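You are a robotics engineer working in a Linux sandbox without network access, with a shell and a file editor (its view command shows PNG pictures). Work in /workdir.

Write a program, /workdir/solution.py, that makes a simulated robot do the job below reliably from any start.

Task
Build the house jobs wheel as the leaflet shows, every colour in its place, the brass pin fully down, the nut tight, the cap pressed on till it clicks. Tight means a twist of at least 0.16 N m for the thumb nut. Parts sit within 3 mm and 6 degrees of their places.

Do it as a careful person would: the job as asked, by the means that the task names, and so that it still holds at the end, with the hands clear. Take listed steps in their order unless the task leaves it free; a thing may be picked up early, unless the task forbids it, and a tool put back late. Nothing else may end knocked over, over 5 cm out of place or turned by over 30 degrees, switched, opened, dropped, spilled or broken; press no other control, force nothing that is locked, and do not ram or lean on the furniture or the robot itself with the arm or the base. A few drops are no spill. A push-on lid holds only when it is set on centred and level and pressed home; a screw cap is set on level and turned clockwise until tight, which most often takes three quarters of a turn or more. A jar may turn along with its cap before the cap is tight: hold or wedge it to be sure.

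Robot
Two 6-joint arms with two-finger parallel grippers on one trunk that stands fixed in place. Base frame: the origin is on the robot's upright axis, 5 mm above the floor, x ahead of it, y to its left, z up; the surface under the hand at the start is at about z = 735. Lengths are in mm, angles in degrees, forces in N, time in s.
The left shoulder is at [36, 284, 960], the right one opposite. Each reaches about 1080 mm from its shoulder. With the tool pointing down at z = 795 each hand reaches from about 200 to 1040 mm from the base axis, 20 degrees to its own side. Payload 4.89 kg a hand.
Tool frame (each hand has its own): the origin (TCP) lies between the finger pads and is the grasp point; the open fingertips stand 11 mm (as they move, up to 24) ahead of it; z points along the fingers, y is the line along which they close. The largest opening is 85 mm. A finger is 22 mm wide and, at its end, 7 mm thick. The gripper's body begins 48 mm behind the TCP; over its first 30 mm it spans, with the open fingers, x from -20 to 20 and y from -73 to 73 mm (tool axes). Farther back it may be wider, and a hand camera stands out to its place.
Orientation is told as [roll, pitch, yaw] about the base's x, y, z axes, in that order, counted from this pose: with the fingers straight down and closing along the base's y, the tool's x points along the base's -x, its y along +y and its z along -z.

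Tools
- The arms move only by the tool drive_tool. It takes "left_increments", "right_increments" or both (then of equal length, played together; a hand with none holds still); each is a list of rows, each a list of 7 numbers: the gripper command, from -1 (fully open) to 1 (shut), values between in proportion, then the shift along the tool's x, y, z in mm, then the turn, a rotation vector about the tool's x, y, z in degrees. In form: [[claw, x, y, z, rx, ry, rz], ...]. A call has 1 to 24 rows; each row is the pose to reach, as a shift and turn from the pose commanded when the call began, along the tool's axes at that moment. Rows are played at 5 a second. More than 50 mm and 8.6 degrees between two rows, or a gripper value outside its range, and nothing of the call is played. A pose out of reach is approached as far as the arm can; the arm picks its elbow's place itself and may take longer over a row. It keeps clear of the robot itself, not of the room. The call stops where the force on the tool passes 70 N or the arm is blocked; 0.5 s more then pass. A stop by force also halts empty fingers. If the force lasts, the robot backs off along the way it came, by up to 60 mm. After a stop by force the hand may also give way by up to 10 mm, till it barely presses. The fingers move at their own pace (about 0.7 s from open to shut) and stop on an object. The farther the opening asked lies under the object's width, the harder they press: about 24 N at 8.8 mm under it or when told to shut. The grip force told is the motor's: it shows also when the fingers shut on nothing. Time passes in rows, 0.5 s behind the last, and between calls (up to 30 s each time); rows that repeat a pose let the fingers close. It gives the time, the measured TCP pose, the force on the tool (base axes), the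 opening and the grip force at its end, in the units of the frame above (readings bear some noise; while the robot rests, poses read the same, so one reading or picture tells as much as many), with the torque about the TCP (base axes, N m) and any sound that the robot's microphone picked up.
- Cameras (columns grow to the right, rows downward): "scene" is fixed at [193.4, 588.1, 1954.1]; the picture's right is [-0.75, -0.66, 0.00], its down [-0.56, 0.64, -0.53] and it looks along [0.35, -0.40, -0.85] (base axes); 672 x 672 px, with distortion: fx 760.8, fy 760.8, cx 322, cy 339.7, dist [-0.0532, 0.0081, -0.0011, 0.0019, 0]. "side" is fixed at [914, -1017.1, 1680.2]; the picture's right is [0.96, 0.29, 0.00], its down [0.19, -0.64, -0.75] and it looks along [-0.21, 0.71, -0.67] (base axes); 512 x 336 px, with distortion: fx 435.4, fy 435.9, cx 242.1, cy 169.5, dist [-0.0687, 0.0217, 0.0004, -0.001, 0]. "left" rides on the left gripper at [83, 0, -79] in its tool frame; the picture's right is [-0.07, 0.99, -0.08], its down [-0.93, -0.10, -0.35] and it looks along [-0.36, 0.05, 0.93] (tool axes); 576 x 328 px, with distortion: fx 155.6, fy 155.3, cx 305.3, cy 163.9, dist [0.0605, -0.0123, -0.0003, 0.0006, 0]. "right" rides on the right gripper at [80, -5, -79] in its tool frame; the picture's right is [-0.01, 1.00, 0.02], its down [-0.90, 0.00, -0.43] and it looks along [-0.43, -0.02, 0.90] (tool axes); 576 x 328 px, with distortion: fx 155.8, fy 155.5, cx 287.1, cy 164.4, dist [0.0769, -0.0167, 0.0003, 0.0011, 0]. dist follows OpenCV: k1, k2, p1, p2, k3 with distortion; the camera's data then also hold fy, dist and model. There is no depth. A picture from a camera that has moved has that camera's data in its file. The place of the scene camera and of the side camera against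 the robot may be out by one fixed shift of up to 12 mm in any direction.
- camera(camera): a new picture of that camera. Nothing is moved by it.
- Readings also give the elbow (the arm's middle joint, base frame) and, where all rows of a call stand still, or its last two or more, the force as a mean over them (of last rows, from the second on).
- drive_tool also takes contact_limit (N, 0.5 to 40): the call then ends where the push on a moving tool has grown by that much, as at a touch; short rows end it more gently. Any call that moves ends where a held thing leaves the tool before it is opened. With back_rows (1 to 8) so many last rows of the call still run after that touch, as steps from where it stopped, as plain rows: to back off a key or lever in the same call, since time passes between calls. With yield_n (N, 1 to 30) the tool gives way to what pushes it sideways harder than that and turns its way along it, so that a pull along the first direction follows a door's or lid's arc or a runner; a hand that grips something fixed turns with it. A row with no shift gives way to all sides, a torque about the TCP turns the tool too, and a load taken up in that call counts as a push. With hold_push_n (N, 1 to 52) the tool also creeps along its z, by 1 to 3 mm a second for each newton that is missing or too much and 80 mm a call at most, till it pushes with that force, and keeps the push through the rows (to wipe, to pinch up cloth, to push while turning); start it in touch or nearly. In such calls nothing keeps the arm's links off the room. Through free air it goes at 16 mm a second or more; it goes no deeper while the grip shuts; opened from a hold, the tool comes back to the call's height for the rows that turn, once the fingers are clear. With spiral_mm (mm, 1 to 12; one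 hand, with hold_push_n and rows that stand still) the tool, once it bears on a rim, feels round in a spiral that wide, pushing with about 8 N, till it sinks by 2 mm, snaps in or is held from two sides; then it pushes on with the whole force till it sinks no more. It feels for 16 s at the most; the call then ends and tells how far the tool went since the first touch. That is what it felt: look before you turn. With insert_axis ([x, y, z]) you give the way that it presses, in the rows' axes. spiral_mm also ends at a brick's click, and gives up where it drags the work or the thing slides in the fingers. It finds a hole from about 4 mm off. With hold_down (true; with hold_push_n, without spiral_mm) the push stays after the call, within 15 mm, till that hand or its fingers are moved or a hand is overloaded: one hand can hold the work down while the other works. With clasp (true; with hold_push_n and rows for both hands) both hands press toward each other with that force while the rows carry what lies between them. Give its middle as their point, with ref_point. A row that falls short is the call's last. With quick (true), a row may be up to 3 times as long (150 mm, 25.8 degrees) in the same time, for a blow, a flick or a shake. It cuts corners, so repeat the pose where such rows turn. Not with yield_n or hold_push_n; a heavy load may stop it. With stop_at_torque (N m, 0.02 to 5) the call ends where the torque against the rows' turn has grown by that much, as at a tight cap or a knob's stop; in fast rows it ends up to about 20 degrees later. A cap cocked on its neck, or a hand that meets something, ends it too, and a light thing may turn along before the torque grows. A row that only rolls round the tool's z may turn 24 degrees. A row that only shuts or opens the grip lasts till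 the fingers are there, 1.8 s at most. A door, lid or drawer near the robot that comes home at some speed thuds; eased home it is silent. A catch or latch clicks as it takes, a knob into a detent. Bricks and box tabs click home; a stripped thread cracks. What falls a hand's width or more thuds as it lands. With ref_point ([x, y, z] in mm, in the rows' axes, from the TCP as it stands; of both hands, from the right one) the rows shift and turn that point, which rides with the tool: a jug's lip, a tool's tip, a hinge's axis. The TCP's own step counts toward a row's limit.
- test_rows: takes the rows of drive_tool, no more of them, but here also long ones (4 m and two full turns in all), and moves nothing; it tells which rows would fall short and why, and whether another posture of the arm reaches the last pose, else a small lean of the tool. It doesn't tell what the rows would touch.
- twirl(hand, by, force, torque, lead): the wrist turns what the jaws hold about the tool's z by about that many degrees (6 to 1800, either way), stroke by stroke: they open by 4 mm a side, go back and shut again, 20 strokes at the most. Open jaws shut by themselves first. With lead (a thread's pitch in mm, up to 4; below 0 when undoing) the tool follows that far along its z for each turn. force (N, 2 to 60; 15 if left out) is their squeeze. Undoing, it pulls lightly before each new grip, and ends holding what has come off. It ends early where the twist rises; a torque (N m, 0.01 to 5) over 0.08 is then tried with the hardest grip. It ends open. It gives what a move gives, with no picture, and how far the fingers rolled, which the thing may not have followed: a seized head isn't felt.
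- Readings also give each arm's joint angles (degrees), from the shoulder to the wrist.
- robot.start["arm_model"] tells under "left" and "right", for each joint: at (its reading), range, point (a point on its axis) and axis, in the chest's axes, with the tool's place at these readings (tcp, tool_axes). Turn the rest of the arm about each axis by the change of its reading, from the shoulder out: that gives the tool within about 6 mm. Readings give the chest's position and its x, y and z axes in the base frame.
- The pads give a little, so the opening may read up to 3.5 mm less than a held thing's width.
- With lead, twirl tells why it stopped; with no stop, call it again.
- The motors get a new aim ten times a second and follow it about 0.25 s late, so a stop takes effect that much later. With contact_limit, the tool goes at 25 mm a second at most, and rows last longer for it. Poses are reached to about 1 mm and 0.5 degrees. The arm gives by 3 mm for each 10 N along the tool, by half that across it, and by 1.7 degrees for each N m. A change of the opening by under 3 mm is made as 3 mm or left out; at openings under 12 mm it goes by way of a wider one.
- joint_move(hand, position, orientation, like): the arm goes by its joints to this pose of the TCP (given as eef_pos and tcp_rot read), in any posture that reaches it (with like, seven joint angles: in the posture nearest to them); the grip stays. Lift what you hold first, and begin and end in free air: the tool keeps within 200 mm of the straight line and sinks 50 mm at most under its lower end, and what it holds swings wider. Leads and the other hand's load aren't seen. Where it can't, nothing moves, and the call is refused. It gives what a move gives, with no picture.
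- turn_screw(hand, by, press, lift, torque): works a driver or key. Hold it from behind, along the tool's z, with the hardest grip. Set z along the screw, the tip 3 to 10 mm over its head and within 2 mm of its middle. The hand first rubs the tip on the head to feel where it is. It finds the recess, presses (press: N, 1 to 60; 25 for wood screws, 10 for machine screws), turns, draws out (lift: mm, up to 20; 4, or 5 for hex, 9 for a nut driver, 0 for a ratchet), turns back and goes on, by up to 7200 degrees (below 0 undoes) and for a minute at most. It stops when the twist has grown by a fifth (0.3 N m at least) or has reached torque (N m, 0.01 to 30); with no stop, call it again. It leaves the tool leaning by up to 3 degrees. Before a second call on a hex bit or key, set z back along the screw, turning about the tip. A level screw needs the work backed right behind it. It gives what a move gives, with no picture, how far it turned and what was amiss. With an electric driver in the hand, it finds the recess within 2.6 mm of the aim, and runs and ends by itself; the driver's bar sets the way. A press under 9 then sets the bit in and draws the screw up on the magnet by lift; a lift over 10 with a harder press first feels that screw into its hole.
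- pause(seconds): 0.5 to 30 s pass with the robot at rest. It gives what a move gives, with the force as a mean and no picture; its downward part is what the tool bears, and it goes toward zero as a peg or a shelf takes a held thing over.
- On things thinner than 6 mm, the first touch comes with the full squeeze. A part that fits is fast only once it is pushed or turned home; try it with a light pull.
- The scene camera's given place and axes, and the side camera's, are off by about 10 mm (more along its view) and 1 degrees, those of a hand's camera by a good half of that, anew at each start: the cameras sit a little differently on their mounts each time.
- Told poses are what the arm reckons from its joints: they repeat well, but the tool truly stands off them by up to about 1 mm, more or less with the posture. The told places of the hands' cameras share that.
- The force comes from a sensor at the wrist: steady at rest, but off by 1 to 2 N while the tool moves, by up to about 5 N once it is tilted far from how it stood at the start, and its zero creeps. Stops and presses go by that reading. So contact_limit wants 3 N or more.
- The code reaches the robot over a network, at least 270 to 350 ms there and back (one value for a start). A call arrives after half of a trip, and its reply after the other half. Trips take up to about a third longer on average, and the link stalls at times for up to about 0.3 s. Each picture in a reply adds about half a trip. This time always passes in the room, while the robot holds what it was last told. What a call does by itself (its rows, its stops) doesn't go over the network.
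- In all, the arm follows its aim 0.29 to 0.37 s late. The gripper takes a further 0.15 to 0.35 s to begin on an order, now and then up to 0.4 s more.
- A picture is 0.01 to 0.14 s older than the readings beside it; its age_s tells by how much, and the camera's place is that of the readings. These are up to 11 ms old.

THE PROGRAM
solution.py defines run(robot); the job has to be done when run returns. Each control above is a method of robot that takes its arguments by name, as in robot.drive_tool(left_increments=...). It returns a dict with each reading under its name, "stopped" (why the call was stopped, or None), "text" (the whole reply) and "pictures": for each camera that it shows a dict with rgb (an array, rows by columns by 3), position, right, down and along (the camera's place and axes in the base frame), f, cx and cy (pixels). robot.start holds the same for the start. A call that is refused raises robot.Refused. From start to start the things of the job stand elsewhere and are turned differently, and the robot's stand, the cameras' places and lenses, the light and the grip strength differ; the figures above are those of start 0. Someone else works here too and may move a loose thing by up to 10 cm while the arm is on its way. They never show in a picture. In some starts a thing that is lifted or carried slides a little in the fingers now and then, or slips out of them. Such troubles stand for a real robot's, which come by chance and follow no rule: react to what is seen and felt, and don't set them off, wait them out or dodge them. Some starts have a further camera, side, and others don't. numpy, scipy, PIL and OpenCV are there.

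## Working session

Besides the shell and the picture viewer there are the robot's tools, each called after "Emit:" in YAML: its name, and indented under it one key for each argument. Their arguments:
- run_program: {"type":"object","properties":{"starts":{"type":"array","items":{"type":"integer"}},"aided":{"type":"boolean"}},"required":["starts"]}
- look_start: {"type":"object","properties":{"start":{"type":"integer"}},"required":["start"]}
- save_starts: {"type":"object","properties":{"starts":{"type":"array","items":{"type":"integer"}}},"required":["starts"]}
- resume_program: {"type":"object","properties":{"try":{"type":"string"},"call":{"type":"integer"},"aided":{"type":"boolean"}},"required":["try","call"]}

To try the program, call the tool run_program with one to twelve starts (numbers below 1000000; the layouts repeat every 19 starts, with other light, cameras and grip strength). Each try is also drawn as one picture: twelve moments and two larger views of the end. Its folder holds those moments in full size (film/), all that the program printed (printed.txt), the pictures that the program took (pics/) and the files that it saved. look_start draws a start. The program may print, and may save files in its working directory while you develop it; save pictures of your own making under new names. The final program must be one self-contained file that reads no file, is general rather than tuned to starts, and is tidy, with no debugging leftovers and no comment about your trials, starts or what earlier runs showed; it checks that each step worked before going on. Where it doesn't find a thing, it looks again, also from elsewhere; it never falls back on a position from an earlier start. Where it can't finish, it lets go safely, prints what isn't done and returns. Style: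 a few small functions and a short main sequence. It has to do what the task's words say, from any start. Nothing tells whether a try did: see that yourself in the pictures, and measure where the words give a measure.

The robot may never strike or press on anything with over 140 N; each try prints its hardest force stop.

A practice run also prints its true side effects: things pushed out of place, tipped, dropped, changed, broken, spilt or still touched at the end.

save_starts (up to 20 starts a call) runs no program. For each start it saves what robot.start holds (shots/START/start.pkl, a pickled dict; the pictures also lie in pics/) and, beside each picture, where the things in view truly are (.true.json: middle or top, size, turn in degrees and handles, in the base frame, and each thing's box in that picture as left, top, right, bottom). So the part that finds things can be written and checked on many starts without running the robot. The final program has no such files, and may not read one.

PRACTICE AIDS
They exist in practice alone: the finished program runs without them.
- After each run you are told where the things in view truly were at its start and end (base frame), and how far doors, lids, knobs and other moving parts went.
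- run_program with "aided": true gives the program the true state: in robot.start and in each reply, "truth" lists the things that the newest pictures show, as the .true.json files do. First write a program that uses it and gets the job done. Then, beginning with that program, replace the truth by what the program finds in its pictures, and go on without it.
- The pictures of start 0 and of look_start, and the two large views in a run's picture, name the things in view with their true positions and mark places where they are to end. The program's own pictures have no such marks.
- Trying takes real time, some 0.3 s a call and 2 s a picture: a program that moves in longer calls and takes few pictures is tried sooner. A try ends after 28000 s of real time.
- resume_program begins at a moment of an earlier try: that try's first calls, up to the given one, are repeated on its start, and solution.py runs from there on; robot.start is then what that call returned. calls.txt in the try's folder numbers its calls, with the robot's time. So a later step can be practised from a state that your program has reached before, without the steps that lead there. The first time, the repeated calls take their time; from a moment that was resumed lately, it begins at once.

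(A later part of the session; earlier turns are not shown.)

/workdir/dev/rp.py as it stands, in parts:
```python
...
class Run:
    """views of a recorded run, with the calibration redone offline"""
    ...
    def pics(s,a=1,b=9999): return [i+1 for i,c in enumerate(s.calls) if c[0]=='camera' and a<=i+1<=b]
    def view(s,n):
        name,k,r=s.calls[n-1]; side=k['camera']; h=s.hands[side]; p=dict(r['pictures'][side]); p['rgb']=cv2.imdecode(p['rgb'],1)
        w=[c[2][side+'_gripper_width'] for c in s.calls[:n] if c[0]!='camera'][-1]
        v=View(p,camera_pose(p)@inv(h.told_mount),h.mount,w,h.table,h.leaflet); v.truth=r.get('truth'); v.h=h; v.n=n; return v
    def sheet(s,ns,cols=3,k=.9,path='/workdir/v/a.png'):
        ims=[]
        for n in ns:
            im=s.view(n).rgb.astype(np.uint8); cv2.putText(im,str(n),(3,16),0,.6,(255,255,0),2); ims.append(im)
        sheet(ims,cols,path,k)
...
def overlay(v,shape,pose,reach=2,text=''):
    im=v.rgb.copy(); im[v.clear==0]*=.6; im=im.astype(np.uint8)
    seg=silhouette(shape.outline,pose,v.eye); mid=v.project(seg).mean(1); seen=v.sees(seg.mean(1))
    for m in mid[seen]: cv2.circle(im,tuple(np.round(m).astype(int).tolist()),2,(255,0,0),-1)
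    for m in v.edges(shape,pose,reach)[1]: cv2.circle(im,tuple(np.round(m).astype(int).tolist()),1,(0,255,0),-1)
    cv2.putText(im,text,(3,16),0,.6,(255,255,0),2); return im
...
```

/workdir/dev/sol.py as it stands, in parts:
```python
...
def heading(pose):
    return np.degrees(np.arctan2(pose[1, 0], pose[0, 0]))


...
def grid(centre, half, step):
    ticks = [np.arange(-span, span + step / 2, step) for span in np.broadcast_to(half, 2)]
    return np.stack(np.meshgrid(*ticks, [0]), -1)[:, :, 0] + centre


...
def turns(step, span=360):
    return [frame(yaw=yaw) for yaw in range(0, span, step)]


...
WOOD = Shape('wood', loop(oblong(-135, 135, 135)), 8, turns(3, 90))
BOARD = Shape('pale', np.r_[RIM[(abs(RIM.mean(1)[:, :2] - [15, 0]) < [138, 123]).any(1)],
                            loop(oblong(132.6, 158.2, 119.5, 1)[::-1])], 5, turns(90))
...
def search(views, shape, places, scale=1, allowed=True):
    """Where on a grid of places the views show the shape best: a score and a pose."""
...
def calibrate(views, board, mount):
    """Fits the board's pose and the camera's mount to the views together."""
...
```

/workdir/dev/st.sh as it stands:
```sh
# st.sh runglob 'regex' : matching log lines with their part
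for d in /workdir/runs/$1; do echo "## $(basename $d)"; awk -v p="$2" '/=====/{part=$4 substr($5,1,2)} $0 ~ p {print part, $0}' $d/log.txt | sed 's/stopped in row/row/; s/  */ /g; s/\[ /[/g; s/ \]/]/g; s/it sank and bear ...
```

Emit:
run_program:
  starts: [55,57,58,59,60,61,62,63,64,65,66,67]
  aided: true

```text
start 55: the program ran to its end; ended at 914 s after 433 calls; force stops 0; side effects: none; picture: runs/019_start55/film.png
truly, at the start (base frame, mm): jobs board middle [663.0, 20.0, 772.0], turned -98.0 degrees; dishes plate middle [665.0, 242.0, 742.0], turned -61.0 degrees; bins plate middle [929.0, 381.0, 742.0], turned -179.0 degrees; hob plate middle [765.0, 323.0, 742.0], turned -105.0 degrees; alarms plate middle [536.0, 383.0, 742.0], turned -77.0 degrees; spacer middle [476.0, -338.0, 742.0], turned 178.0 degrees; rota wheel middle [756.0, -212.0, 748.0], turned -138.0 degrees; washer middle [925.0, -287.0, 740.0], turned 71.0 degrees; room peg middle [701.0, -479.0, 753.0], turned 100.0 degrees; room peg middle [476.0, -290.0, 753.0], turned -22.0 degrees; room peg middle [870.0, -383.0, 753.0], turned 58.0 degrees; room peg middle [561.0, -358.0, 753.0], turned -21.0 degrees; stop pin middle [945.0, -370.0, 755.0], turned -117.0 degrees; thumb nut middle [973.0, -235.0, 744.0], turned 51.0 degrees; end cap middle [682.0, -435.0, 745.0], turned 173.0 degrees; peg holder middle [630.0, -297.0, 746.0], turned -51.0 degrees
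truly, at the end (base frame, mm): jobs board middle [663.0, 21.0, 772.0], turned -98.0 degrees; dishes plate middle [732.0, 11.0, 755.0], turned -98.0 degrees; bins plate middle [636.0, -62.0, 755.0], turned 172.0 degrees; hob plate middle [564.0, 35.0, 755.0], turned 82.0 degrees; alarms plate middle [661.0, 107.0, 755.0], turned -8.0 degrees; spacer middle [649.0, 23.0, 755.0], turned -160.0 degrees; rota wheel middle [649.0, 23.0, 769.0], turned -96.0 degrees; washer middle [649.0, 23.0, 782.0], turned 89.0 degrees; room peg middle [701.0, 17.0, 771.0], turned 136.0 degrees; room peg middle [643.0, -28.0, 771.0], turned 16.0 degrees; room peg middle [598.0, 29.0, 771.0], turned 81.0 degrees; room peg middle [655.0, 75.0, 771.0], turned 33.0 degrees; stop pin middle [669.0, -4.0, 761.0], turned -172.0 degrees; thumb nut middle [649.0, 23.0, 791.0], turned 50.0 degrees; end cap middle [649.0, 23.0, 805.0], turned -132.0 degrees; peg holder middle [630.0, -297.0, 746.0], turned -51.0 degrees
real 1120 clock 913.5 troubles 0 drops 0 spirals 1 snap 1

start 57: the program ran to its end; ended at 962 s after 445 calls; force stops 0; side effects: none; picture: runs/019_start57/film.png
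truly, at the start (base frame, mm): jobs board middle [678.0, 77.0, 770.0], turned -93.0 degrees; dishes plate middle [443.0, 299.0, 739.0], turned -14.0 degrees; bins plate middle [707.0, 303.0, 739.0], turned 90.0 degrees; hob plate middle [606.0, 319.0, 739.0], turned -57.0 degrees; alarms plate middle [846.0, 365.0, 739.0], turned 82.0 degrees; spacer middle [799.0, -405.0, 739.0], turned -133.0 degrees; rota wheel middle [731.0, -204.0, 745.0], turned -67.0 degrees; washer middle [412.0, -228.0, 737.0], turned -10.0 degrees; room peg middle [738.0, -440.0, 751.0], turned 155.0 degrees; room peg middle [808.0, -320.0, 751.0], turned 13.0 degrees; room peg middle [512.0, -233.0, 751.0], turned -98.0 degrees; room peg middle [472.0, -53.0, 751.0], turned 7.0 degrees; stop pin middle [751.0, -341.0, 753.0], turned -9.0 degrees; thumb nut middle [570.0, -451.0, 741.0], turned -104.0 degrees; end cap middle [917.0, -342.0, 742.0], turned 11.0 degrees; peg holder middle [602.0, -276.0, 743.0], turned -74.0 degrees
truly, at the end (base frame, mm): jobs board middle [679.0, 76.0, 770.0], turned -93.0 degrees; dishes plate middle [752.0, 72.0, 752.0], turned -93.0 degrees; bins plate middle [659.0, -10.0, 752.0], turned 177.0 degrees; hob plate middle [578.0, 82.0, 752.0], turned 87.0 degrees; alarms plate middle [670.0, 164.0, 752.0], turned -3.0 degrees; spacer middle [665.0, 77.0, 752.0], turned -89.0 degrees; rota wheel middle [664.0, 77.0, 767.0], turned -2.0 degrees; washer middle [664.0, 77.0, 780.0], turned 6.0 degrees; room peg middle [718.0, 76.0, 769.0], turned -165.0 degrees; room peg middle [663.0, 25.0, 769.0], turned 55.0 degrees; room peg middle [612.0, 79.0, 769.0], turned -71.0 degrees; room peg middle [666.0, 131.0, 769.0], turned 23.0 degrees; stop pin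 middle [688.0, 52.0, 758.0], turned -47.0 degrees; thumb nut middle [664.0, 77.0, 789.0], turned -156.0 degrees; end cap middle [664.0, 77.0, 804.0], turned 40.0 degrees; peg holder middle [602.0, -276.0, 743.0], turned -74.0 degrees
real 1138 clock 961.4 troubles 1 drops 0 spirals 0 snap 1

start 58: the program ran to its end; ended at 917 s after 438 calls; force stops 0; side effects: none; picture: runs/019_start58/film.png
truly, at the start (base frame, mm): jobs board middle [672.0, 25.0, 778.0], turned 79.0 degrees; alarms plate middle [948.0, 396.0, 745.0], turned 66.0 degrees; bins plate middle [845.0, 274.0, 745.0], turned -82.0 degrees; hob plate middle [533.0, 273.0, 745.0], turned -173.0 degrees; dishes plate middle [745.0, 341.0, 745.0], turned -94.0 degrees; spacer middle [917.0, -254.0, 745.0], turned 147.0 degrees; rota wheel middle [786.0, -226.0, 752.0], turned -65.0 degrees; washer middle [593.0, -422.0, 743.0], turned -163.0 degrees; room peg middle [1018.0, -299.0, 758.0], turned -178.0 degrees; room peg middle [906.0, -363.0, 758.0], turned 99.0 degrees; room peg middle [519.0, -352.0, 758.0], turned -174.0 degrees; room peg middle [727.0, -409.0, 758.0], turned 62.0 degrees; stop pin middle [527.0, -206.0, 760.0], turned -43.0 degrees; thumb nut middle [784.0, -433.0, 748.0], turned -110.0 degrees; end cap middle [788.0, -342.0, 748.0], turned -145.0 degrees; peg holder middle [624.0, -269.0, 750.0], turned -97.0 degrees
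truly, at the end (base frame, mm): jobs board middle [613.0, 56.0, 778.0], turned 80.0 degrees; alarms plate middle [537.0, 69.0, 759.0], turned 80.0 degrees; bins plate middle [643.0, 145.0, 759.0], turned -10.0 degrees; hob plate middle [720.0, 38.0, 759.0], turned -100.0 degrees; dishes plate middle [612.0, -39.0, 759.0], turned 170.0 degrees; rota wheel middle [628.0, 53.0, 775.0], turned -10.0 degrees; washer middle [628.0, 53.0, 789.0], turned -159.0 degrees; room peg middle [572.0, 63.0, 777.0], turned -142.0 degrees; room peg middle [638.0, 109.0, 777.0], turned 137.0 degrees; room peg middle [684.0, 43.0, 777.0], turned -156.0 degrees; room peg middle [618.0, -2.0, 777.0], turned 115.0 degrees; stop pin middle [607.0, 83.0, 766.0], turned -97.0 degrees; thumb nut middle [628.0, 53.0, 799.0], turned 55.0 degrees; end cap middle [628.0, 53.0, 815.0], turned -111.0 degrees; peg holder middle [624.0, -269.0, 750.0], turned -97.0 degrees
real 1109 clock 917.1 troubles 0 drops 0 spirals 0 snap 1

start 59: the program ran to its end; ended at 914 s after 433 calls; force stops 0; side effects: none; picture: runs/019_start59/film.png
truly, at the start (base frame, mm): jobs board middle [685.0, -27.0, 779.0], turned -77.0 degrees; dishes plate middle [734.0, 252.0, 747.0], turned -84.0 degrees; bins plate middle [622.0, 220.0, 747.0], turned -92.0 degrees; hob plate middle [838.0, 328.0, 747.0], turned -97.0 degrees; alarms plate middle [449.0, 108.0, 747.0], turned -167.0 degrees; spacer middle [899.0, -393.0, 747.0], turned -82.0 degrees; rota wheel middle [772.0, -303.0, 753.0], turned -80.0 degrees; washer middle [682.0, -474.0, 745.0], turned -169.0 degrees; room peg middle [417.0, -285.0, 759.0], turned 11.0 degrees; room peg middle [415.0, -97.0, 759.0], turned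 173.0 degrees; room peg middle [811.0, -412.0, 759.0], turned 17.0 degrees; room peg middle [767.0, -465.0, 759.0], turned 161.0 degrees; stop pin middle [644.0, -368.0, 761.0], turned -29.0 degrees; thumb nut middle [450.0, -153.0, 750.0], turned 129.0 degrees; end cap middle [633.0, -278.0, 750.0], turned -48.0 degrees; peg holder middle [529.0, -354.0, 751.0], turned -89.0 degrees
truly, at the end (base frame, mm): jobs board middle [686.0, -27.0, 779.0], turned -77.0 degrees; dishes plate middle [758.0, -11.0, 761.0], turned -77.0 degrees; bins plate middle [691.0, -117.0, 761.0], turned -167.0 degrees; hob plate middle [585.0, -50.0, 761.0], turned 103.0 degrees; alarms plate middle [652.0, 56.0, 761.0], turned 13.0 degrees; spacer middle [672.0, -30.0, 761.0], turned -53.0 degrees; rota wheel middle [671.0, -30.0, 776.0], turned -76.0 degrees; washer middle [672.0, -30.0, 789.0], turned -129.0 degrees; room peg middle [725.0, -17.0, 778.0], turned 40.0 degrees; room peg middle [684.0, -83.0, 778.0], turned -162.0 degrees; room peg middle [619.0, -43.0, 778.0], turned 61.0 degrees; room peg middle [659.0, 23.0, 778.0], turned -124.0 degrees; stop pin middle [701.0, -49.0, 767.0], turned -40.0 degrees; thumb nut middle [671.0, -30.0, 799.0], turned 100.0 degrees; end cap middle [671.0, -30.0, 814.0], turned -36.0 degrees; peg holder middle [529.0, -354.0, 751.0], turned -89.0 degrees
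real 1137 clock 913.5 troubles 0 drops 0 spirals 0 snap 1

start 60: the program ran to its end; ended at 935 s after 431 calls; force stops 0; side effects: none; picture: runs/019_start60/film.png
truly, at the start (base frame, mm): jobs board middle [690.0, 123.0, 767.0], turned -74.0 degrees; alarms plate middle [835.0, 411.0, 735.0], turned -97.0 degrees; bins plate middle [632.0, 398.0, 735.0], turned 77.0 degrees; hob plate middle [743.0, 392.0, 735.0], turned 93.0 degrees; dishes plate middle [481.0, 497.0, 735.0], turned -178.0 degrees; spacer middle [514.0, -135.0, 735.0], turned -180.0 degrees; rota wheel middle [790.0, -108.0, 741.0], turned -78.0 degrees; washer middle [911.0, -335.0, 733.0], turned 25.0 degrees; room peg middle [783.0, -270.0, 747.0], turned 171.0 degrees; room peg middle [552.0, -340.0, 747.0], turned 45.0 degrees; room peg middle [662.0, -67.0, 747.0], turned -106.0 degrees; room peg middle [835.0, -275.0, 747.0], turned -66.0 degrees; stop pin middle [949.0, -161.0, 749.0], turned 3.0 degrees; thumb nut middle [668.0, -380.0, 737.0], turned -15.0 degrees; end cap middle [1034.0, -201.0, 738.0], turned 43.0 degrees; peg holder middle [619.0, -211.0, 739.0], turned -82.0 degrees
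truly, at the end (base frame, mm): jobs board middle [691.0, 123.0, 767.0], turned -74.0 degrees; alarms plate middle [764.0, 144.0, 748.0], turned -74.0 degrees; bins plate middle [701.0, 32.0, 748.0], turned -164.0 degrees; hob plate middle [589.0, 95.0, 748.0], turned 106.0 degrees; dishes plate middle [652.0, 206.0, 748.0], turned 16.0 degrees; spacer middle [677.0, 120.0, 748.0], turned -149.0 degrees; rota wheel middle [677.0, 120.0, 764.0], turned -74.0 degrees; washer middle [676.0, 120.0, 777.0], turned 55.0 degrees; room peg middle [730.0, 135.0, 766.0], turned -159.0 degrees; room peg middle [692.0, 67.0, 766.0], turned 104.0 degrees; room peg middle [624.0, 104.0, 766.0], turned -89.0 degrees; room peg middle [661.0, 172.0, 766.0], turned -3.0 degrees; stop pin middle [708.0, 102.0, 755.0], turned -28.0 degrees; thumb nut middle [676.0, 119.0, 787.0], turned -51.0 degrees; end cap middle [676.0, 119.0, 802.0], turned 74.0 degrees; peg holder middle [619.0, -211.0, 739.0], turned -82.0 degrees
real 1109 clock 935.0 troubles 0 drops 0 spirals 0 snap 1

start 61: the program ran to its end; ended at 855 s after 418 calls; force stops 0; side effects: none; picture: runs/019_start61/film.png
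truly, at the start (base frame, mm): jobs board middle [663.0, 57.0, 784.0], turned -104.0 degrees; alarms plate middle [752.0, 381.0, 752.0], turned 81.0 degrees; bins plate middle [906.0, 368.0, 752.0], turned 10.0 degrees; hob plate middle [504.0, 311.0, 752.0], turned -91.0 degrees; dishes plate middle [632.0, 353.0, 752.0], turned 75.0 degrees; spacer middle [748.0, -476.0, 752.0], turned 109.0 degrees; rota wheel middle [703.0, -197.0, 758.0], turned -95.0 degrees; washer middle [639.0, -303.0, 750.0], turned -176.0 degrees; room peg middle [452.0, -40.0, 764.0], turned 44.0 degrees; room peg middle [853.0, -355.0, 764.0], turned -174.0 degrees; room peg middle [432.0, -296.0, 764.0], turned 21.0 degrees; room peg middle [781.0, -318.0, 764.0], turned 106.0 degrees; stop pin middle [902.0, -330.0, 766.0], turned -127.0 degrees; thumb nut middle [989.0, -246.0, 755.0], turned -1.0 degrees; end cap middle [715.0, -318.0, 755.0], turned 125.0 degrees; peg holder middle [532.0, -222.0, 757.0], turned -102.0 degrees
truly, at the end (base frame, mm): jobs board middle [664.0, 56.0, 784.0], turned -103.0 degrees; alarms plate middle [735.0, 40.0, 766.0], turned -103.0 degrees; bins plate middle [630.0, -26.0, 766.0], turned 167.0 degrees; hob plate middle [565.0, 80.0, 766.0], turned 77.0 degrees; dishes plate middle [670.0, 145.0, 766.0], turned -13.0 degrees; rota wheel middle [650.0, 60.0, 781.0], turned -103.0 degrees; washer middle [650.0, 60.0, 794.0], turned -144.0 degrees; room peg middle [702.0, 48.0, 782.0], turned 44.0 degrees; room peg middle [638.0, 8.0, 783.0], turned -142.0 degrees; room peg middle [598.0, 72.0, 783.0], turned 53.0 degrees; room peg middle [663.0, 112.0, 783.0], turned 140.0 degrees; stop pin middle [668.0, 30.0, 772.0], turned -178.0 degrees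; thumb nut middle [650.0, 60.0, 803.0], turned -107.0 degrees; end cap middle [650.0, 60.0, 818.0], turned 157.0 degrees; peg holder middle [532.0, -222.0, 757.0], turned -102.0 degrees
real 996 clock 855.2 troubles 0 drops 0 spirals 0 snap 1

start 62: the program ran to its end; ended at 889 s after 422 calls; force stops 0; side effects: none; picture: runs/019_start62/film.png
truly, at the start (base frame, mm): jobs board middle [655.0, 72.0, 772.0], turned -95.0 degrees; alarms plate middle [881.0, 325.0, 737.0], turned 6.0 degrees; bins plate middle [425.0, 413.0, 737.0], turned 53.0 degrees; hob plate middle [608.0, 355.0, 737.0], turned -86.0 degrees; dishes plate middle [693.0, 332.0, 737.0], turned -101.0 degrees; spacer middle [437.0, -363.0, 737.0], turned -22.0 degrees; rota wheel middle [739.0, -193.0, 744.0], turned -81.0 degrees; washer middle [690.0, -411.0, 735.0], turned 50.0 degrees; room peg middle [412.0, -184.0, 750.0], turned -46.0 degrees; room peg middle [726.0, -361.0, 750.0], turned -30.0 degrees; room peg middle [501.0, -296.0, 750.0], turned -102.0 degrees; room peg middle [608.0, -181.0, 750.0], turned 170.0 degrees; stop pin middle [530.0, -225.0, 752.0], turned -91.0 degrees; thumb nut middle [658.0, -309.0, 740.0], turned 75.0 degrees; end cap middle [935.0, -218.0, 740.0], turned 28.0 degrees; peg holder middle [562.0, -235.0, 742.0], turned -91.0 degrees
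truly, at the end (base frame, mm): jobs board middle [654.0, 72.0, 772.0], turned -95.0 degrees; alarms plate middle [735.0, 65.0, 752.0], turned -95.0 degrees; bins plate middle [631.0, -24.0, 752.0], turned 175.0 degrees; hob plate middle [542.0, 80.0, 752.0], turned 86.0 degrees; dishes plate middle [646.0, 170.0, 752.0], turned -4.0 degrees; spacer middle [639.0, 74.0, 752.0], turned 20.0 degrees; rota wheel middle [639.0, 73.0, 768.0], turned -93.0 degrees; washer middle [638.0, 73.0, 783.0], turned 94.0 degrees; room peg middle [698.0, 71.0, 771.0], turned -34.0 degrees; room peg middle [636.0, 14.0, 771.0], turned 11.0 degrees; room peg middle [580.0, 76.0, 771.0], turned -60.0 degrees; room peg middle [641.0, 133.0, 771.0], turned -130.0 degrees; stop pin middle [664.0, 45.0, 759.0], turned -139.0 degrees; thumb nut middle [638.0, 73.0, 793.0], turned -125.0 degrees; end cap middle [638.0, 73.0, 810.0], turned -36.0 degrees; peg holder middle [562.0, -235.0, 742.0], turned -91.0 degrees
real 1024 clock 889.2 troubles 0 drops 0 spirals 0 snap 1

start 63: the program ran to its end; ended at 872 s after 416 calls; force stops 0; side effects: none; picture: runs/019_start63/film.png
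truly, at the start (base frame, mm): jobs board middle [657.0, -5.0, 773.0], turned -103.0 degrees; alarms plate middle [906.0, 279.0, 743.0], turned 135.0 degrees; bins plate middle [456.0, 271.0, 743.0], turned -73.0 degrees; hob plate middle [707.0, 281.0, 743.0], turned 103.0 degrees; dishes plate middle [547.0, 290.0, 743.0], turned 115.0 degrees; spacer middle [366.0, -208.0, 743.0], turned -41.0 degrees; rota wheel middle [754.0, -312.0, 749.0], turned 178.0 degrees; washer middle [462.0, -335.0, 741.0], turned 173.0 degrees; room peg middle [510.0, -217.0, 754.0], turned 144.0 degrees; room peg middle [654.0, -455.0, 754.0], turned -176.0 degrees; room peg middle [907.0, -318.0, 754.0], turned -174.0 degrees; room peg middle [449.0, 123.0, 754.0], turned 32.0 degrees; stop pin middle [614.0, -198.0, 756.0], turned 92.0 degrees; thumb nut middle [894.0, -429.0, 745.0], turned 101.0 degrees; end cap middle [414.0, -275.0, 745.0], turned 27.0 degrees; peg holder middle [599.0, -355.0, 747.0], turned -109.0 degrees
truly, at the end (base frame, mm): jobs board middle [657.0, -5.0, 773.0], turned -103.0 degrees; alarms plate middle [727.0, -21.0, 756.0], turned -103.0 degrees; bins plate middle [624.0, -86.0, 756.0], turned 167.0 degrees; hob plate middle [559.0, 17.0, 756.0], turned 77.0 degrees; dishes plate middle [662.0, 83.0, 756.0], turned -13.0 degrees; spacer middle [644.0, -1.0, 756.0], turned -23.0 degrees; rota wheel middle [643.0, -1.0, 770.0], turned 169.0 degrees; washer middle [643.0, -1.0, 783.0], turned -155.0 degrees; room peg middle [694.0, -12.0, 772.0], turned 149.0 degrees; room peg middle [633.0, -53.0, 772.0], turned -129.0 degrees; room peg middle [592.0, 9.0, 773.0], turned -139.0 degrees; room peg middle [654.0, 50.0, 772.0], turned 20.0 degrees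; stop pin middle [662.0, -30.0, 762.0], turned 34.0 degrees; thumb nut middle [643.0, -2.0, 793.0], turned 106.0 degrees; end cap middle [643.0, -2.0, 807.0], turned 58.0 degrees; peg holder middle [599.0, -355.0, 747.0], turned -109.0 degrees
real 1007 clock 871.6 troubles 0 drops 0 spirals 0 snap 1

start 64: the program ran to its end; ended at 998 s after 460 calls; force stops 0; side effects: none; picture: runs/019_start64/film.png
truly, at the start (base frame, mm): jobs board middle [657.0, -116.0, 780.0], turned -95.0 degrees; dishes plate middle [810.0, 199.0, 745.0], turned 77.0 degrees; bins plate middle [479.0, 142.0, 745.0], turned -109.0 degrees; hob plate middle [592.0, 176.0, 745.0], turned 79.0 degrees; alarms plate middle [703.0, 129.0, 745.0], turned -101.0 degrees; spacer middle [929.0, -451.0, 745.0], turned -146.0 degrees; rota wheel middle [709.0, -361.0, 752.0], turned -88.0 degrees; washer middle [302.0, -208.0, 743.0], turned 123.0 degrees; room peg middle [419.0, -190.0, 758.0], turned -86.0 degrees; room peg middle [582.0, -387.0, 758.0], turned 77.0 degrees; room peg middle [485.0, -448.0, 758.0], turned -75.0 degrees; room peg middle [331.0, -353.0, 758.0], turned -105.0 degrees; stop pin middle [590.0, -624.0, 760.0], turned 134.0 degrees; thumb nut middle [370.0, -461.0, 748.0], turned -102.0 degrees; end cap middle [726.0, -514.0, 748.0], turned 43.0 degrees; peg holder middle [546.0, -406.0, 750.0], turned -81.0 degrees
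truly, at the end (base frame, mm): jobs board middle [657.0, -115.0, 780.0], turned -95.0 degrees; dishes plate middle [739.0, -123.0, 760.0], turned -95.0 degrees; bins plate middle [632.0, -212.0, 760.0], turned 175.0 degrees; hob plate middle [543.0, -105.0, 760.0], turned 85.0 degrees; alarms plate middle [650.0, -17.0, 760.0], turned -5.0 degrees; spacer middle [642.0, -113.0, 760.0], turned 149.0 degrees; rota wheel middle [642.0, -113.0, 776.0], turned -94.0 degrees; washer middle [641.0, -114.0, 791.0], turned 123.0 degrees; room peg middle [701.0, -118.0, 779.0], turned -91.0 degrees; room peg middle [637.0, -173.0, 779.0], turned 101.0 degrees; room peg middle [583.0, -109.0, 779.0], turned -34.0 degrees; room peg middle [646.0, -54.0, 779.0], turned -48.0 degrees; stop pin middle [666.0, -143.0, 767.0], turned 130.0 degrees; thumb nut middle [641.0, -114.0, 802.0], turned -176.0 degrees; end cap middle [641.0, -114.0, 818.0], turned 68.0 degrees; peg holder middle [546.0, -406.0, 750.0], turned -81.0 degrees
real 1097 clock 998.3 troubles 0 drops 0 spirals 0 snap 1

start 65: the program ran to its end; ended at 946 s after 432 calls; force stops 0; side effects: none; picture: runs/019_start65/film.png
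truly, at the start (base frame, mm): jobs board middle [807.0, 54.0, 779.0], turned -90.0 degrees; alarms plate middle [992.0, 337.0, 747.0], turned -91.0 degrees; bins plate middle [899.0, 279.0, 747.0], turned -76.0 degrees; hob plate middle [742.0, 348.0, 747.0], turned -66.0 degrees; dishes plate middle [588.0, 300.0, 747.0], turned 22.0 degrees; spacer middle [1032.0, -382.0, 747.0], turned -100.0 degrees; rota wheel middle [878.0, -231.0, 753.0], turned -83.0 degrees; washer middle [858.0, -435.0, 745.0], turned -50.0 degrees; room peg middle [714.0, -395.0, 759.0], turned -143.0 degrees; room peg middle [656.0, -357.0, 759.0], turned 23.0 degrees; room peg middle [795.0, -128.0, 759.0], turned -90.0 degrees; room peg middle [586.0, 112.0, 759.0], turned -50.0 degrees; stop pin middle [939.0, -378.0, 761.0], turned 176.0 degrees; thumb nut middle [817.0, -348.0, 750.0], turned 113.0 degrees; end cap middle [787.0, -457.0, 750.0], turned -143.0 degrees; peg holder middle [714.0, -241.0, 752.0], turned -90.0 degrees
truly, at the end (base frame, mm): jobs board middle [807.0, 54.0, 779.0], turned -90.0 degrees; alarms plate middle [881.0, 55.0, 761.0], turned -89.0 degrees; bins plate middle [792.0, -33.0, 761.0], turned 180.0 degrees; hob plate middle [706.0, 54.0, 761.0], turned 90.0 degrees; dishes plate middle [793.0, 142.0, 761.0], turned 0.0 degrees; spacer middle [793.0, 55.0, 761.0], turned -70.0 degrees; rota wheel middle [793.0, 55.0, 776.0], turned -87.0 degrees; washer middle [793.0, 55.0, 788.0], turned -5.0 degrees; room peg middle [846.0, 58.0, 778.0], turned -96.0 degrees; room peg middle [796.0, 2.0, 777.0], turned 39.0 degrees; room peg middle [739.0, 52.0, 778.0], turned -73.0 degrees; room peg middle [790.0, 108.0, 777.0], turned -75.0 degrees;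 stop pin middle [818.0, 31.0, 767.0], turned -164.0 degrees; thumb nut middle [793.0, 54.0, 798.0], turned 143.0 degrees; end cap middle [793.0, 54.0, 813.0], turned -112.0 degrees
real 1063 clock 946.1 troubles 1 drops 0 spirals 0 snap 1

start 66: the program ran to its end; ended at 939 s after 458 calls; force stops 0; side effects: none; picture: runs/019_start66/film.png
truly, at the start (base frame, mm): jobs board middle [646.0, -90.0, 770.0], turned -103.0 degrees; dishes plate middle [391.0, 108.0, 736.0], turned 7.0 degrees; bins plate middle [864.0, 203.0, 736.0], turned -73.0 degrees; hob plate middle [775.0, 156.0, 736.0], turned -106.0 degrees; alarms plate middle [633.0, 189.0, 736.0], turned -101.0 degrees; spacer middle [509.0, -563.0, 736.0], turned 4.0 degrees; rota wheel middle [696.0, -349.0, 743.0], turned -81.0 degrees; washer middle [846.0, -458.0, 734.0], turned 127.0 degrees; room peg middle [823.0, -544.0, 749.0], turned 25.0 degrees; room peg middle [543.0, -548.0, 749.0], turned -107.0 degrees; room peg middle [661.0, -540.0, 749.0], turned 56.0 degrees; room peg middle [451.0, -276.0, 749.0], turned -67.0 degrees; stop pin middle [866.0, -400.0, 751.0], turned 23.0 degrees; thumb nut middle [719.0, -547.0, 739.0], turned -126.0 degrees; end cap middle [691.0, -518.0, 739.0], turned -24.0 degrees; peg holder middle [569.0, -410.0, 741.0], turned -76.0 degrees
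truly, at the end (base frame, mm): jobs board middle [646.0, -90.0, 770.0], turned -103.0 degrees; dishes plate middle [723.0, -108.0, 751.0], turned -103.0 degrees; bins plate middle [611.0, -179.0, 751.0], turned 167.0 degrees; hob plate middle [540.0, -66.0, 751.0], turned 77.0 degrees; alarms plate middle [652.0, 4.0, 751.0], turned -13.0 degrees; spacer middle [632.0, -87.0, 751.0], turned 39.0 degrees; rota wheel middle [631.0, -86.0, 767.0], turned -101.0 degrees; washer middle [631.0, -86.0, 780.0], turned 161.0 degrees; room peg middle [687.0, -97.0, 769.0], turned 60.0 degrees; room peg middle [620.0, -142.0, 769.0], turned -43.0 degrees; room peg middle [576.0, -75.0, 769.0], turned 105.0 degrees; room peg middle [643.0, -30.0, 769.0], turned -33.0 degrees; stop pin middle [651.0, -117.0, 758.0], turned 2.0 degrees; thumb nut middle [631.0, -87.0, 791.0], turned 166.0 degrees; end cap middle [631.0, -87.0, 807.0], turned -5.0 degrees; peg holder middle [569.0, -410.0, 741.0], turned -76.0 degrees
real 1046 clock 939.3 troubles 1 drops 0 spirals 2 snap 1

start 67: the program ran to its end; ended at 1139 s after 525 calls; force stops 0; side effects: none; picture: runs/019_start67/film.png
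truly, at the start (base frame, mm): jobs board middle [809.0, 93.0, 774.0], turned -92.0 degrees; alarms plate middle [870.0, 339.0, 740.0], turned -95.0 degrees; bins plate middle [781.0, 335.0, 740.0], turned -80.0 degrees; hob plate middle [605.0, 328.0, 740.0], turned -22.0 degrees; dishes plate middle [956.0, 361.0, 740.0], turned -97.0 degrees; spacer middle [655.0, -230.0, 740.0], turned -179.0 degrees; rota wheel middle [864.0, -221.0, 747.0], turned -76.0 degrees; washer middle [805.0, -450.0, 738.0], turned 154.0 degrees; room peg middle [562.0, -119.0, 753.0], turned -61.0 degrees; room peg middle [613.0, -33.0, 753.0], turned 66.0 degrees; room peg middle [808.0, -397.0, 753.0], turned 47.0 degrees; room peg middle [676.0, -374.0, 753.0], turned 26.0 degrees; stop pin middle [886.0, -357.0, 755.0], turned -71.0 degrees; thumb nut middle [1010.0, -383.0, 743.0], turned 127.0 degrees; end cap middle [957.0, -333.0, 744.0], turned 3.0 degrees; peg holder middle [727.0, -222.0, 758.0], turned -62.0 degrees
truly, at the end (base frame, mm): jobs board middle [807.0, 93.0, 774.0], turned -92.0 degrees; alarms plate middle [886.0, 91.0, 755.0], turned -92.0 degrees; bins plate middle [789.0, 0.0, 755.0], turned 179.0 degrees; hob plate middle [698.0, 97.0, 755.0], turned 88.0 degrees; dishes plate middle [795.0, 187.0, 755.0], turned -2.0 degrees; spacer middle [792.0, 94.0, 755.0], turned -152.0 degrees; rota wheel middle [792.0, 94.0, 771.0], turned -90.0 degrees; washer middle [792.0, 94.0, 784.0], turned -172.0 degrees; room peg middle [849.0, 94.0, 773.0], turned -31.0 degrees; room peg middle [792.0, 37.0, 773.0], turned 96.0 degrees; room peg middle [735.0, 94.0, 773.0], turned 117.0 degrees; room peg middle [792.0, 151.0, 773.0], turned 102.0 degrees; stop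 pin middle [818.0, 67.0, 762.0], turned -113.0 degrees; thumb nut middle [792.0, 93.0, 795.0], turned -141.0 degrees; end cap middle [792.0, 93.0, 811.0], turned 32.0 degrees
real 1304 clock 1139.3 troubles 2 drops 2 spirals 2 snap 1
```

```bash
cd /workdir/dev; cp sol.py sol_v5.py; python3 sm.py '019*' | cut -c1-190; for s in 55 62 65 66 67 60; do grep -E "[0-9] wheel [0-9]" ../runs/019_start$s/log.txt | sed 's/  */ /g' | cut -d' ' -f5- | tr '\n' ';'; echo; done
```

```text
## 019_start55 56 tea35 pur21 ora22 bla21 spa22 whe23 pin24 was21 nut68 cap23 blu24 red25 yel24 gre22 | pressed -0.63 -0.64 -1.56 -1.46 -1.56 -1.36
   wheel 195 360 > r hold_p=10 spiral=3 [649.4, 21.8, 793.1] F [-1.4, -0.6, -0.1] Tz 0.01 w 24.10 went: [-0.2, 0.0, -26.1] | row 2: SANK
## 019_start57 56 tea35 pur21 ora22 bla6 bla25 spa22 whe22 pin24 was21 nut72 cap24 blu24 red23 yel24 gre22 | pressed -0.13 -0.12 -1.02 -1.12 -0.72 -0.92
   black pl 140 266 TROUBLE the part has moved
## 019_start58 74 pur35 tea21 ora21 bla21 spa23 whe21 pin23 was21 nut60 cap22 blu24 red24 yel23 gre23 | pressed 0.29 0.37 -0.26 -0.16 -0.06 -0.36
    19 33 calibrated 0.64 0.09 [618.77 50. 750.9 ] -13.79 1.0652 [ 6.91 -5.7 -4.96 0.79 -0.27 3.41]
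## 019_start59 56 tea35 pur22 ora22 bla21 spa22 whe21 pin23 was21 nut72 cap24 blu23 red23 yel23 gre23 | pressed 0.26 0.20 -0.44 -1.14 -0.24 -0.74
## 019_start60 56 pur35 tea23 ora21 bla21 spa21 whe21 pin24 was21 nut72 cap23 blu23 red23 yel23 gre22 | pressed 0.05 0.32 -0.27 -0.87 -0.17 -0.67
## 019_start61 56 pur36 tea21 ora22 bla22 spa23 whe21 pin23 was21 nut55 cap23 blu23 red24 yel24 gre22 | pressed 0.28 0.06 -0.62 -0.32 -0.62 -0.72
## 019_start62 56 pur35 tea21 ora22 bla22 spa22 whe21 pin23 was21 nut60 cap24 blu24 red24 yel23 gre22 | pressed -0.38 0.00 -0.90 -0.70 -0.60 -0.70
## 019_start63 56 pur36 tea21 ora21 bla21 spa23 whe21 pin23 was21 nut55 cap23 blu24 red23 yel23 gre23 | pressed 0.50 0.42 -0.43 -0.53 -0.43 -0.33
## 019_start64 92 tea36 pur21 ora21 bla21 spa22 whe21 pin23 was21 nut66 cap23 blu23 red23 yel23 gre22 | pressed -0.02 0.09 -0.35 -0.85 -0.35 -0.45
    19 35 calibrated 0.40 0.48 [662.65 -99.33 754.74] -5.20 0.9452 [ 3.66 -6.33 14.9 -0.8 -0.08 0.23]
    37 72 calibrated 0.40 0.46 [668.51 -95.53 753.66] -5.29 0.9097 [ 3.82 -6.68 16.47 -0.74 -0.16 0.31]
## 019_start65 61 pur35 tea21 ora22 bla21 spa22 whe21 pin23 was21 nut55 cap23 blu24 red23 yel24 gre7 gre27 | pressed -0.10 -0.02 -0.64 -1.34 -0.94 -1.09
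    23 50 leaflet 0.34 [1032.45 15.2 745.57] -1.82 385.04 0.60
    23 50 drawing [0.01 0.08 0.8 0.23] 0.94 (purple black orange teal)
    23 50 drawing [0.08 0.15 0.11 0.1 ] 4.09 (yellow red green blue)
   green pe 403 878 TROUBLE the part has moved
   green pe 407 888 seek green peg 0.66 [ 656. -358. 742.07] 0.72 [ 653.13 -413.24 742.07] 0.83 1
   green pe 411 894 seek green peg 0.66 [ 654. -414. 742.07] 0.73 [ 653.14 -413.22 742.07] 0.79 1
## 019_start66 56 tea35 pur21 ora21 bla22 spa23 whe11 whe53 pin23 was21 nut55 cap23 blu23 red23 yel23 gre23 | pressed -0.42 -0.21 -0.71 -0.71 -1.01 -1.21
   black pl 150 288 > l hold_p=10 spiral=3 [607.7, -188.1, 767.9] F [0.7, 0.0, 0.9] Tz 0.01 w 46.40 went: [0.0, 0.2, -7.3] | row 2: SANK
   wheel 189 361 TROUBLE the part is not in the hand
   wheel 237 445 > r hold_p=10 spiral=3 [631.5, -87.7, 787.4] F [-0.7, -0.5, 1.7] Tz -0.01 w 26.40 went: [-0.1, -0.4, -29.8] | row 2: SANK
## 019_start67 56 pur28 pur50 tea22 ora21 bla14 bla53 spa21 whe23 pin25 was22 nut68 cap25 blu23 red25 yel24 gre23 | pressed 0.23 0.33 0.04 -0.76 -0.71 -0.81
   purple p 84 162 TROUBLE row 4 (left hand): the held thing left the tool
   black pl 191 372 TROUBLE row 7 (left hand): the held thing left the tool
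   black pl 239 470 > r hold_p=10 spiral=3 [788.4, -8.9, 771.8] F [-3.0, -0.3, 1.2] Tz -0.06 w 46.90 went: [-2.2, -0.4, -4.9] | row 2: SANK
   wheel 283 553 > r hold_p=10 spiral=3 [791.4, 93.4, 795.2] F [-0.4, 1.0, 1.8] Tz 0.00 w 26.20 went: [0.1, 0.1, -28.2] | row 2: SANK
0.99 [0.39 0.18 0.45];0.99 [-0.79 0.09 1.37];1.00 [-0.97 -0.35 2.59];0.99 [-0.28 -0.75 -1.15];0.98 [-0.12 -0.44 0.1 ];
1.00 [-0.22 0.11 -0.2 ];0.99 [-0.58 0.04 1.42];1.00 [-0.69 -0.4 2.24];1.00 [-0.12 -0.93 -0.15];1.00 [ 0.32 -0.54 0.08];
0.99 [-0.47 -0.15 0.08];0.94 [-0.52 0.19 0.4 ];1.00 [-0.79 0.15 0.68];0.99 [-0.5 -0.28 -0.13];0.96 [ 0.63 0.41 -2.71];
1.00 [ 0.18 -0.06 -0.24];1.00 [-0.91 0.05 0.44];1.00 [-0.91 -0.16 0.87];1.00 [-0.32 -0.8 0.88];1.00 [-0.03 -0.48 2.21];
1.00 [ 0.48 -0.1 0.12];1.00 [-1. 0.25 -0.19];1.00 [-0.72 -0.39 -0.31];0.97 [-0.05 -0.62 -0.03];1.00 [ 0.22 -0.34 2.81];
1.00 [ 0.09 -0.47 -0.16];0.99 [-0.64 0.15 -0.51];0.99 [-0.73 -0.12 0.21];0.97 [-0.59 -0.21 0.59];0.98 [ 0.24 -0.19 -0.88];
```

View /workdir/runs/019_start58/film.png

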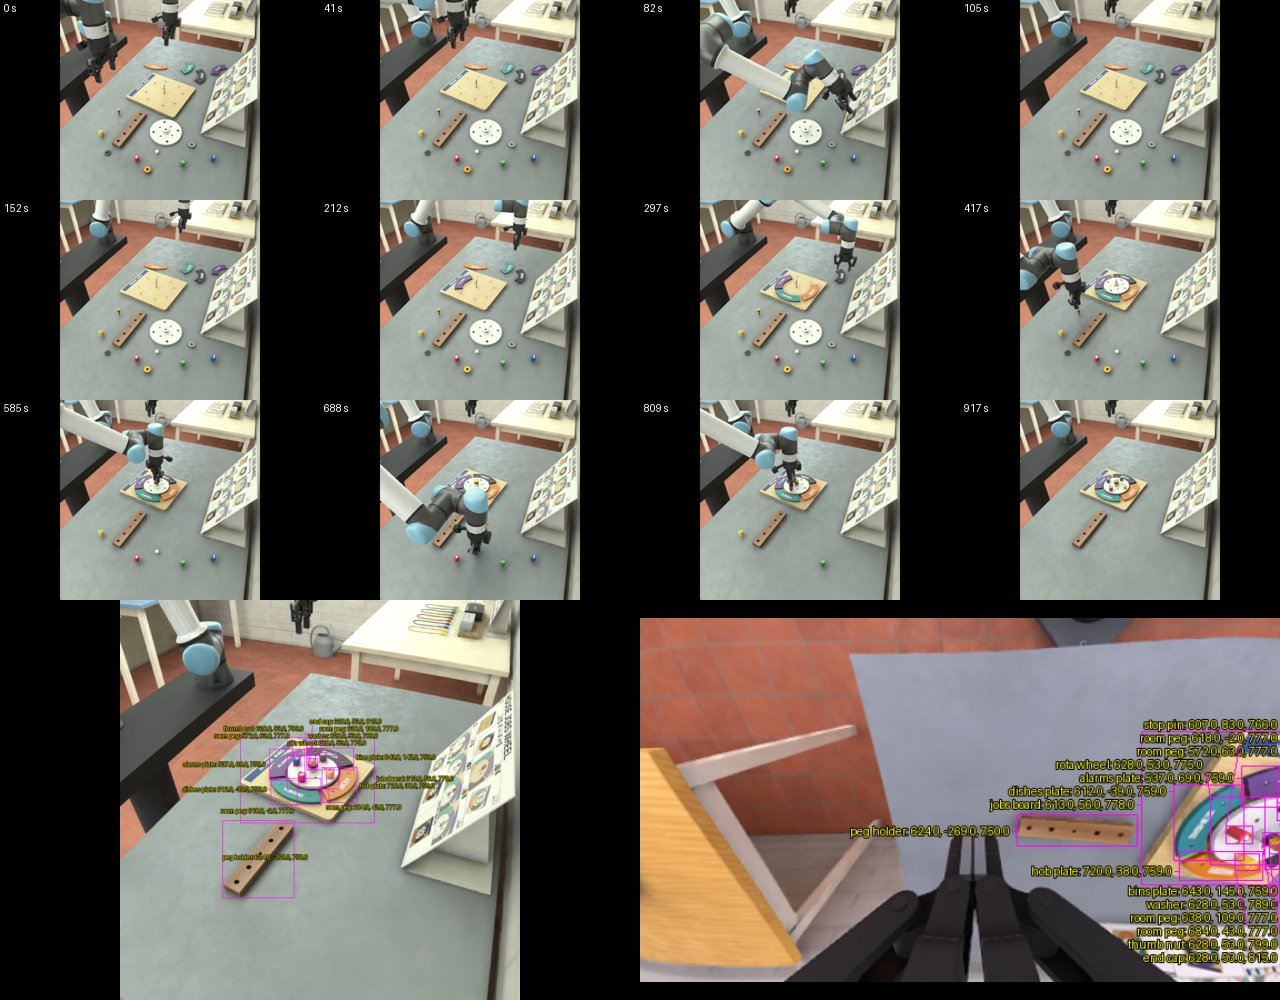

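```bash
cd /workdir/dev; cat > t49.py <<'E'
from rp import *
r=Run('019_start64'); print([l for l in r.log if 'calib' in l])
h=r.hands['right']; true=h.board; h.mount=h.told_mount; h.leaflet=None; h.table=737
vs=[r.view(n) for n in r.pics(4,19)]
s,w=search([r.view(3)],WOOD,grid([680,0,751],320,8)); print(s,w[:3,3],heading(w))
s,w=search(vs,WOOD,grid(w[:3,3],320,8)); print(s,w[:3,3],heading(w), 'true',true[:3,3],heading(true))
R=[calibrate(vs,w@t,h.told_mount) for t in turns(90)]
for x in R: print(x[0],x[1][:3,3],heading(x[1]),norm(x[1][:3,0]))
sh,b,m=max(R,key=lambda x:x[0])
for v in vs: v.mount=m
sheet([overlay(v,BOARD,b,4) for v in vs[:6]],2,k=1.1)
E
OMP_NUM_THREADS=1 python3 t49.py
```

```text
['  19    35 calibrated 0.40 0.48 [662.65 -99.33 754.74] -5.20 0.9452 [ 3.66 -6.33 14.9  -0.8  -0.08  0.23]', '  37    72 calibrated 0.40 0.46 [668.51 -95.53 753.66] -5.29 0.9097 [ 3.82 -6.68 16.47 -0.74 -0.16  0.31]', '  55   110 calibrated 0.41 0.95 [ 641.37 -114.26  755.25] -5.13 1.0662 [ 3.59 -6.29 14.77 -0.77 -0.07  0.19]', '  92   181 calibrated 0.41 0.97 [ 641.57 -113.26  755.13] -5.03 1.0661 [ 2.66  0.08  0.37 -0.77 -0.32 -0.11]']
0.3988342535201643 [ 656. -112.  751.] 84.0
0.38724054574798344 [664. -96. 751.] 84.0 true [ 641.37 -114.26  755.25] -5.129999999999999
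0.16153846153846155 [ 640.34 -113.43  751.9 ] 85.3780430786547 1.0520139667429675
0.4336283185840708 [ 656.26 -100.28  754.93] 174.8568243466087 0.954023474165072
0.44360902255639095 [ 655.32 -100.98  755.57] -95.13273168842484 0.9613248747620075
0.484375 [662.65 -99.33 754.74] -5.20248514097318 0.9452033464395125
```

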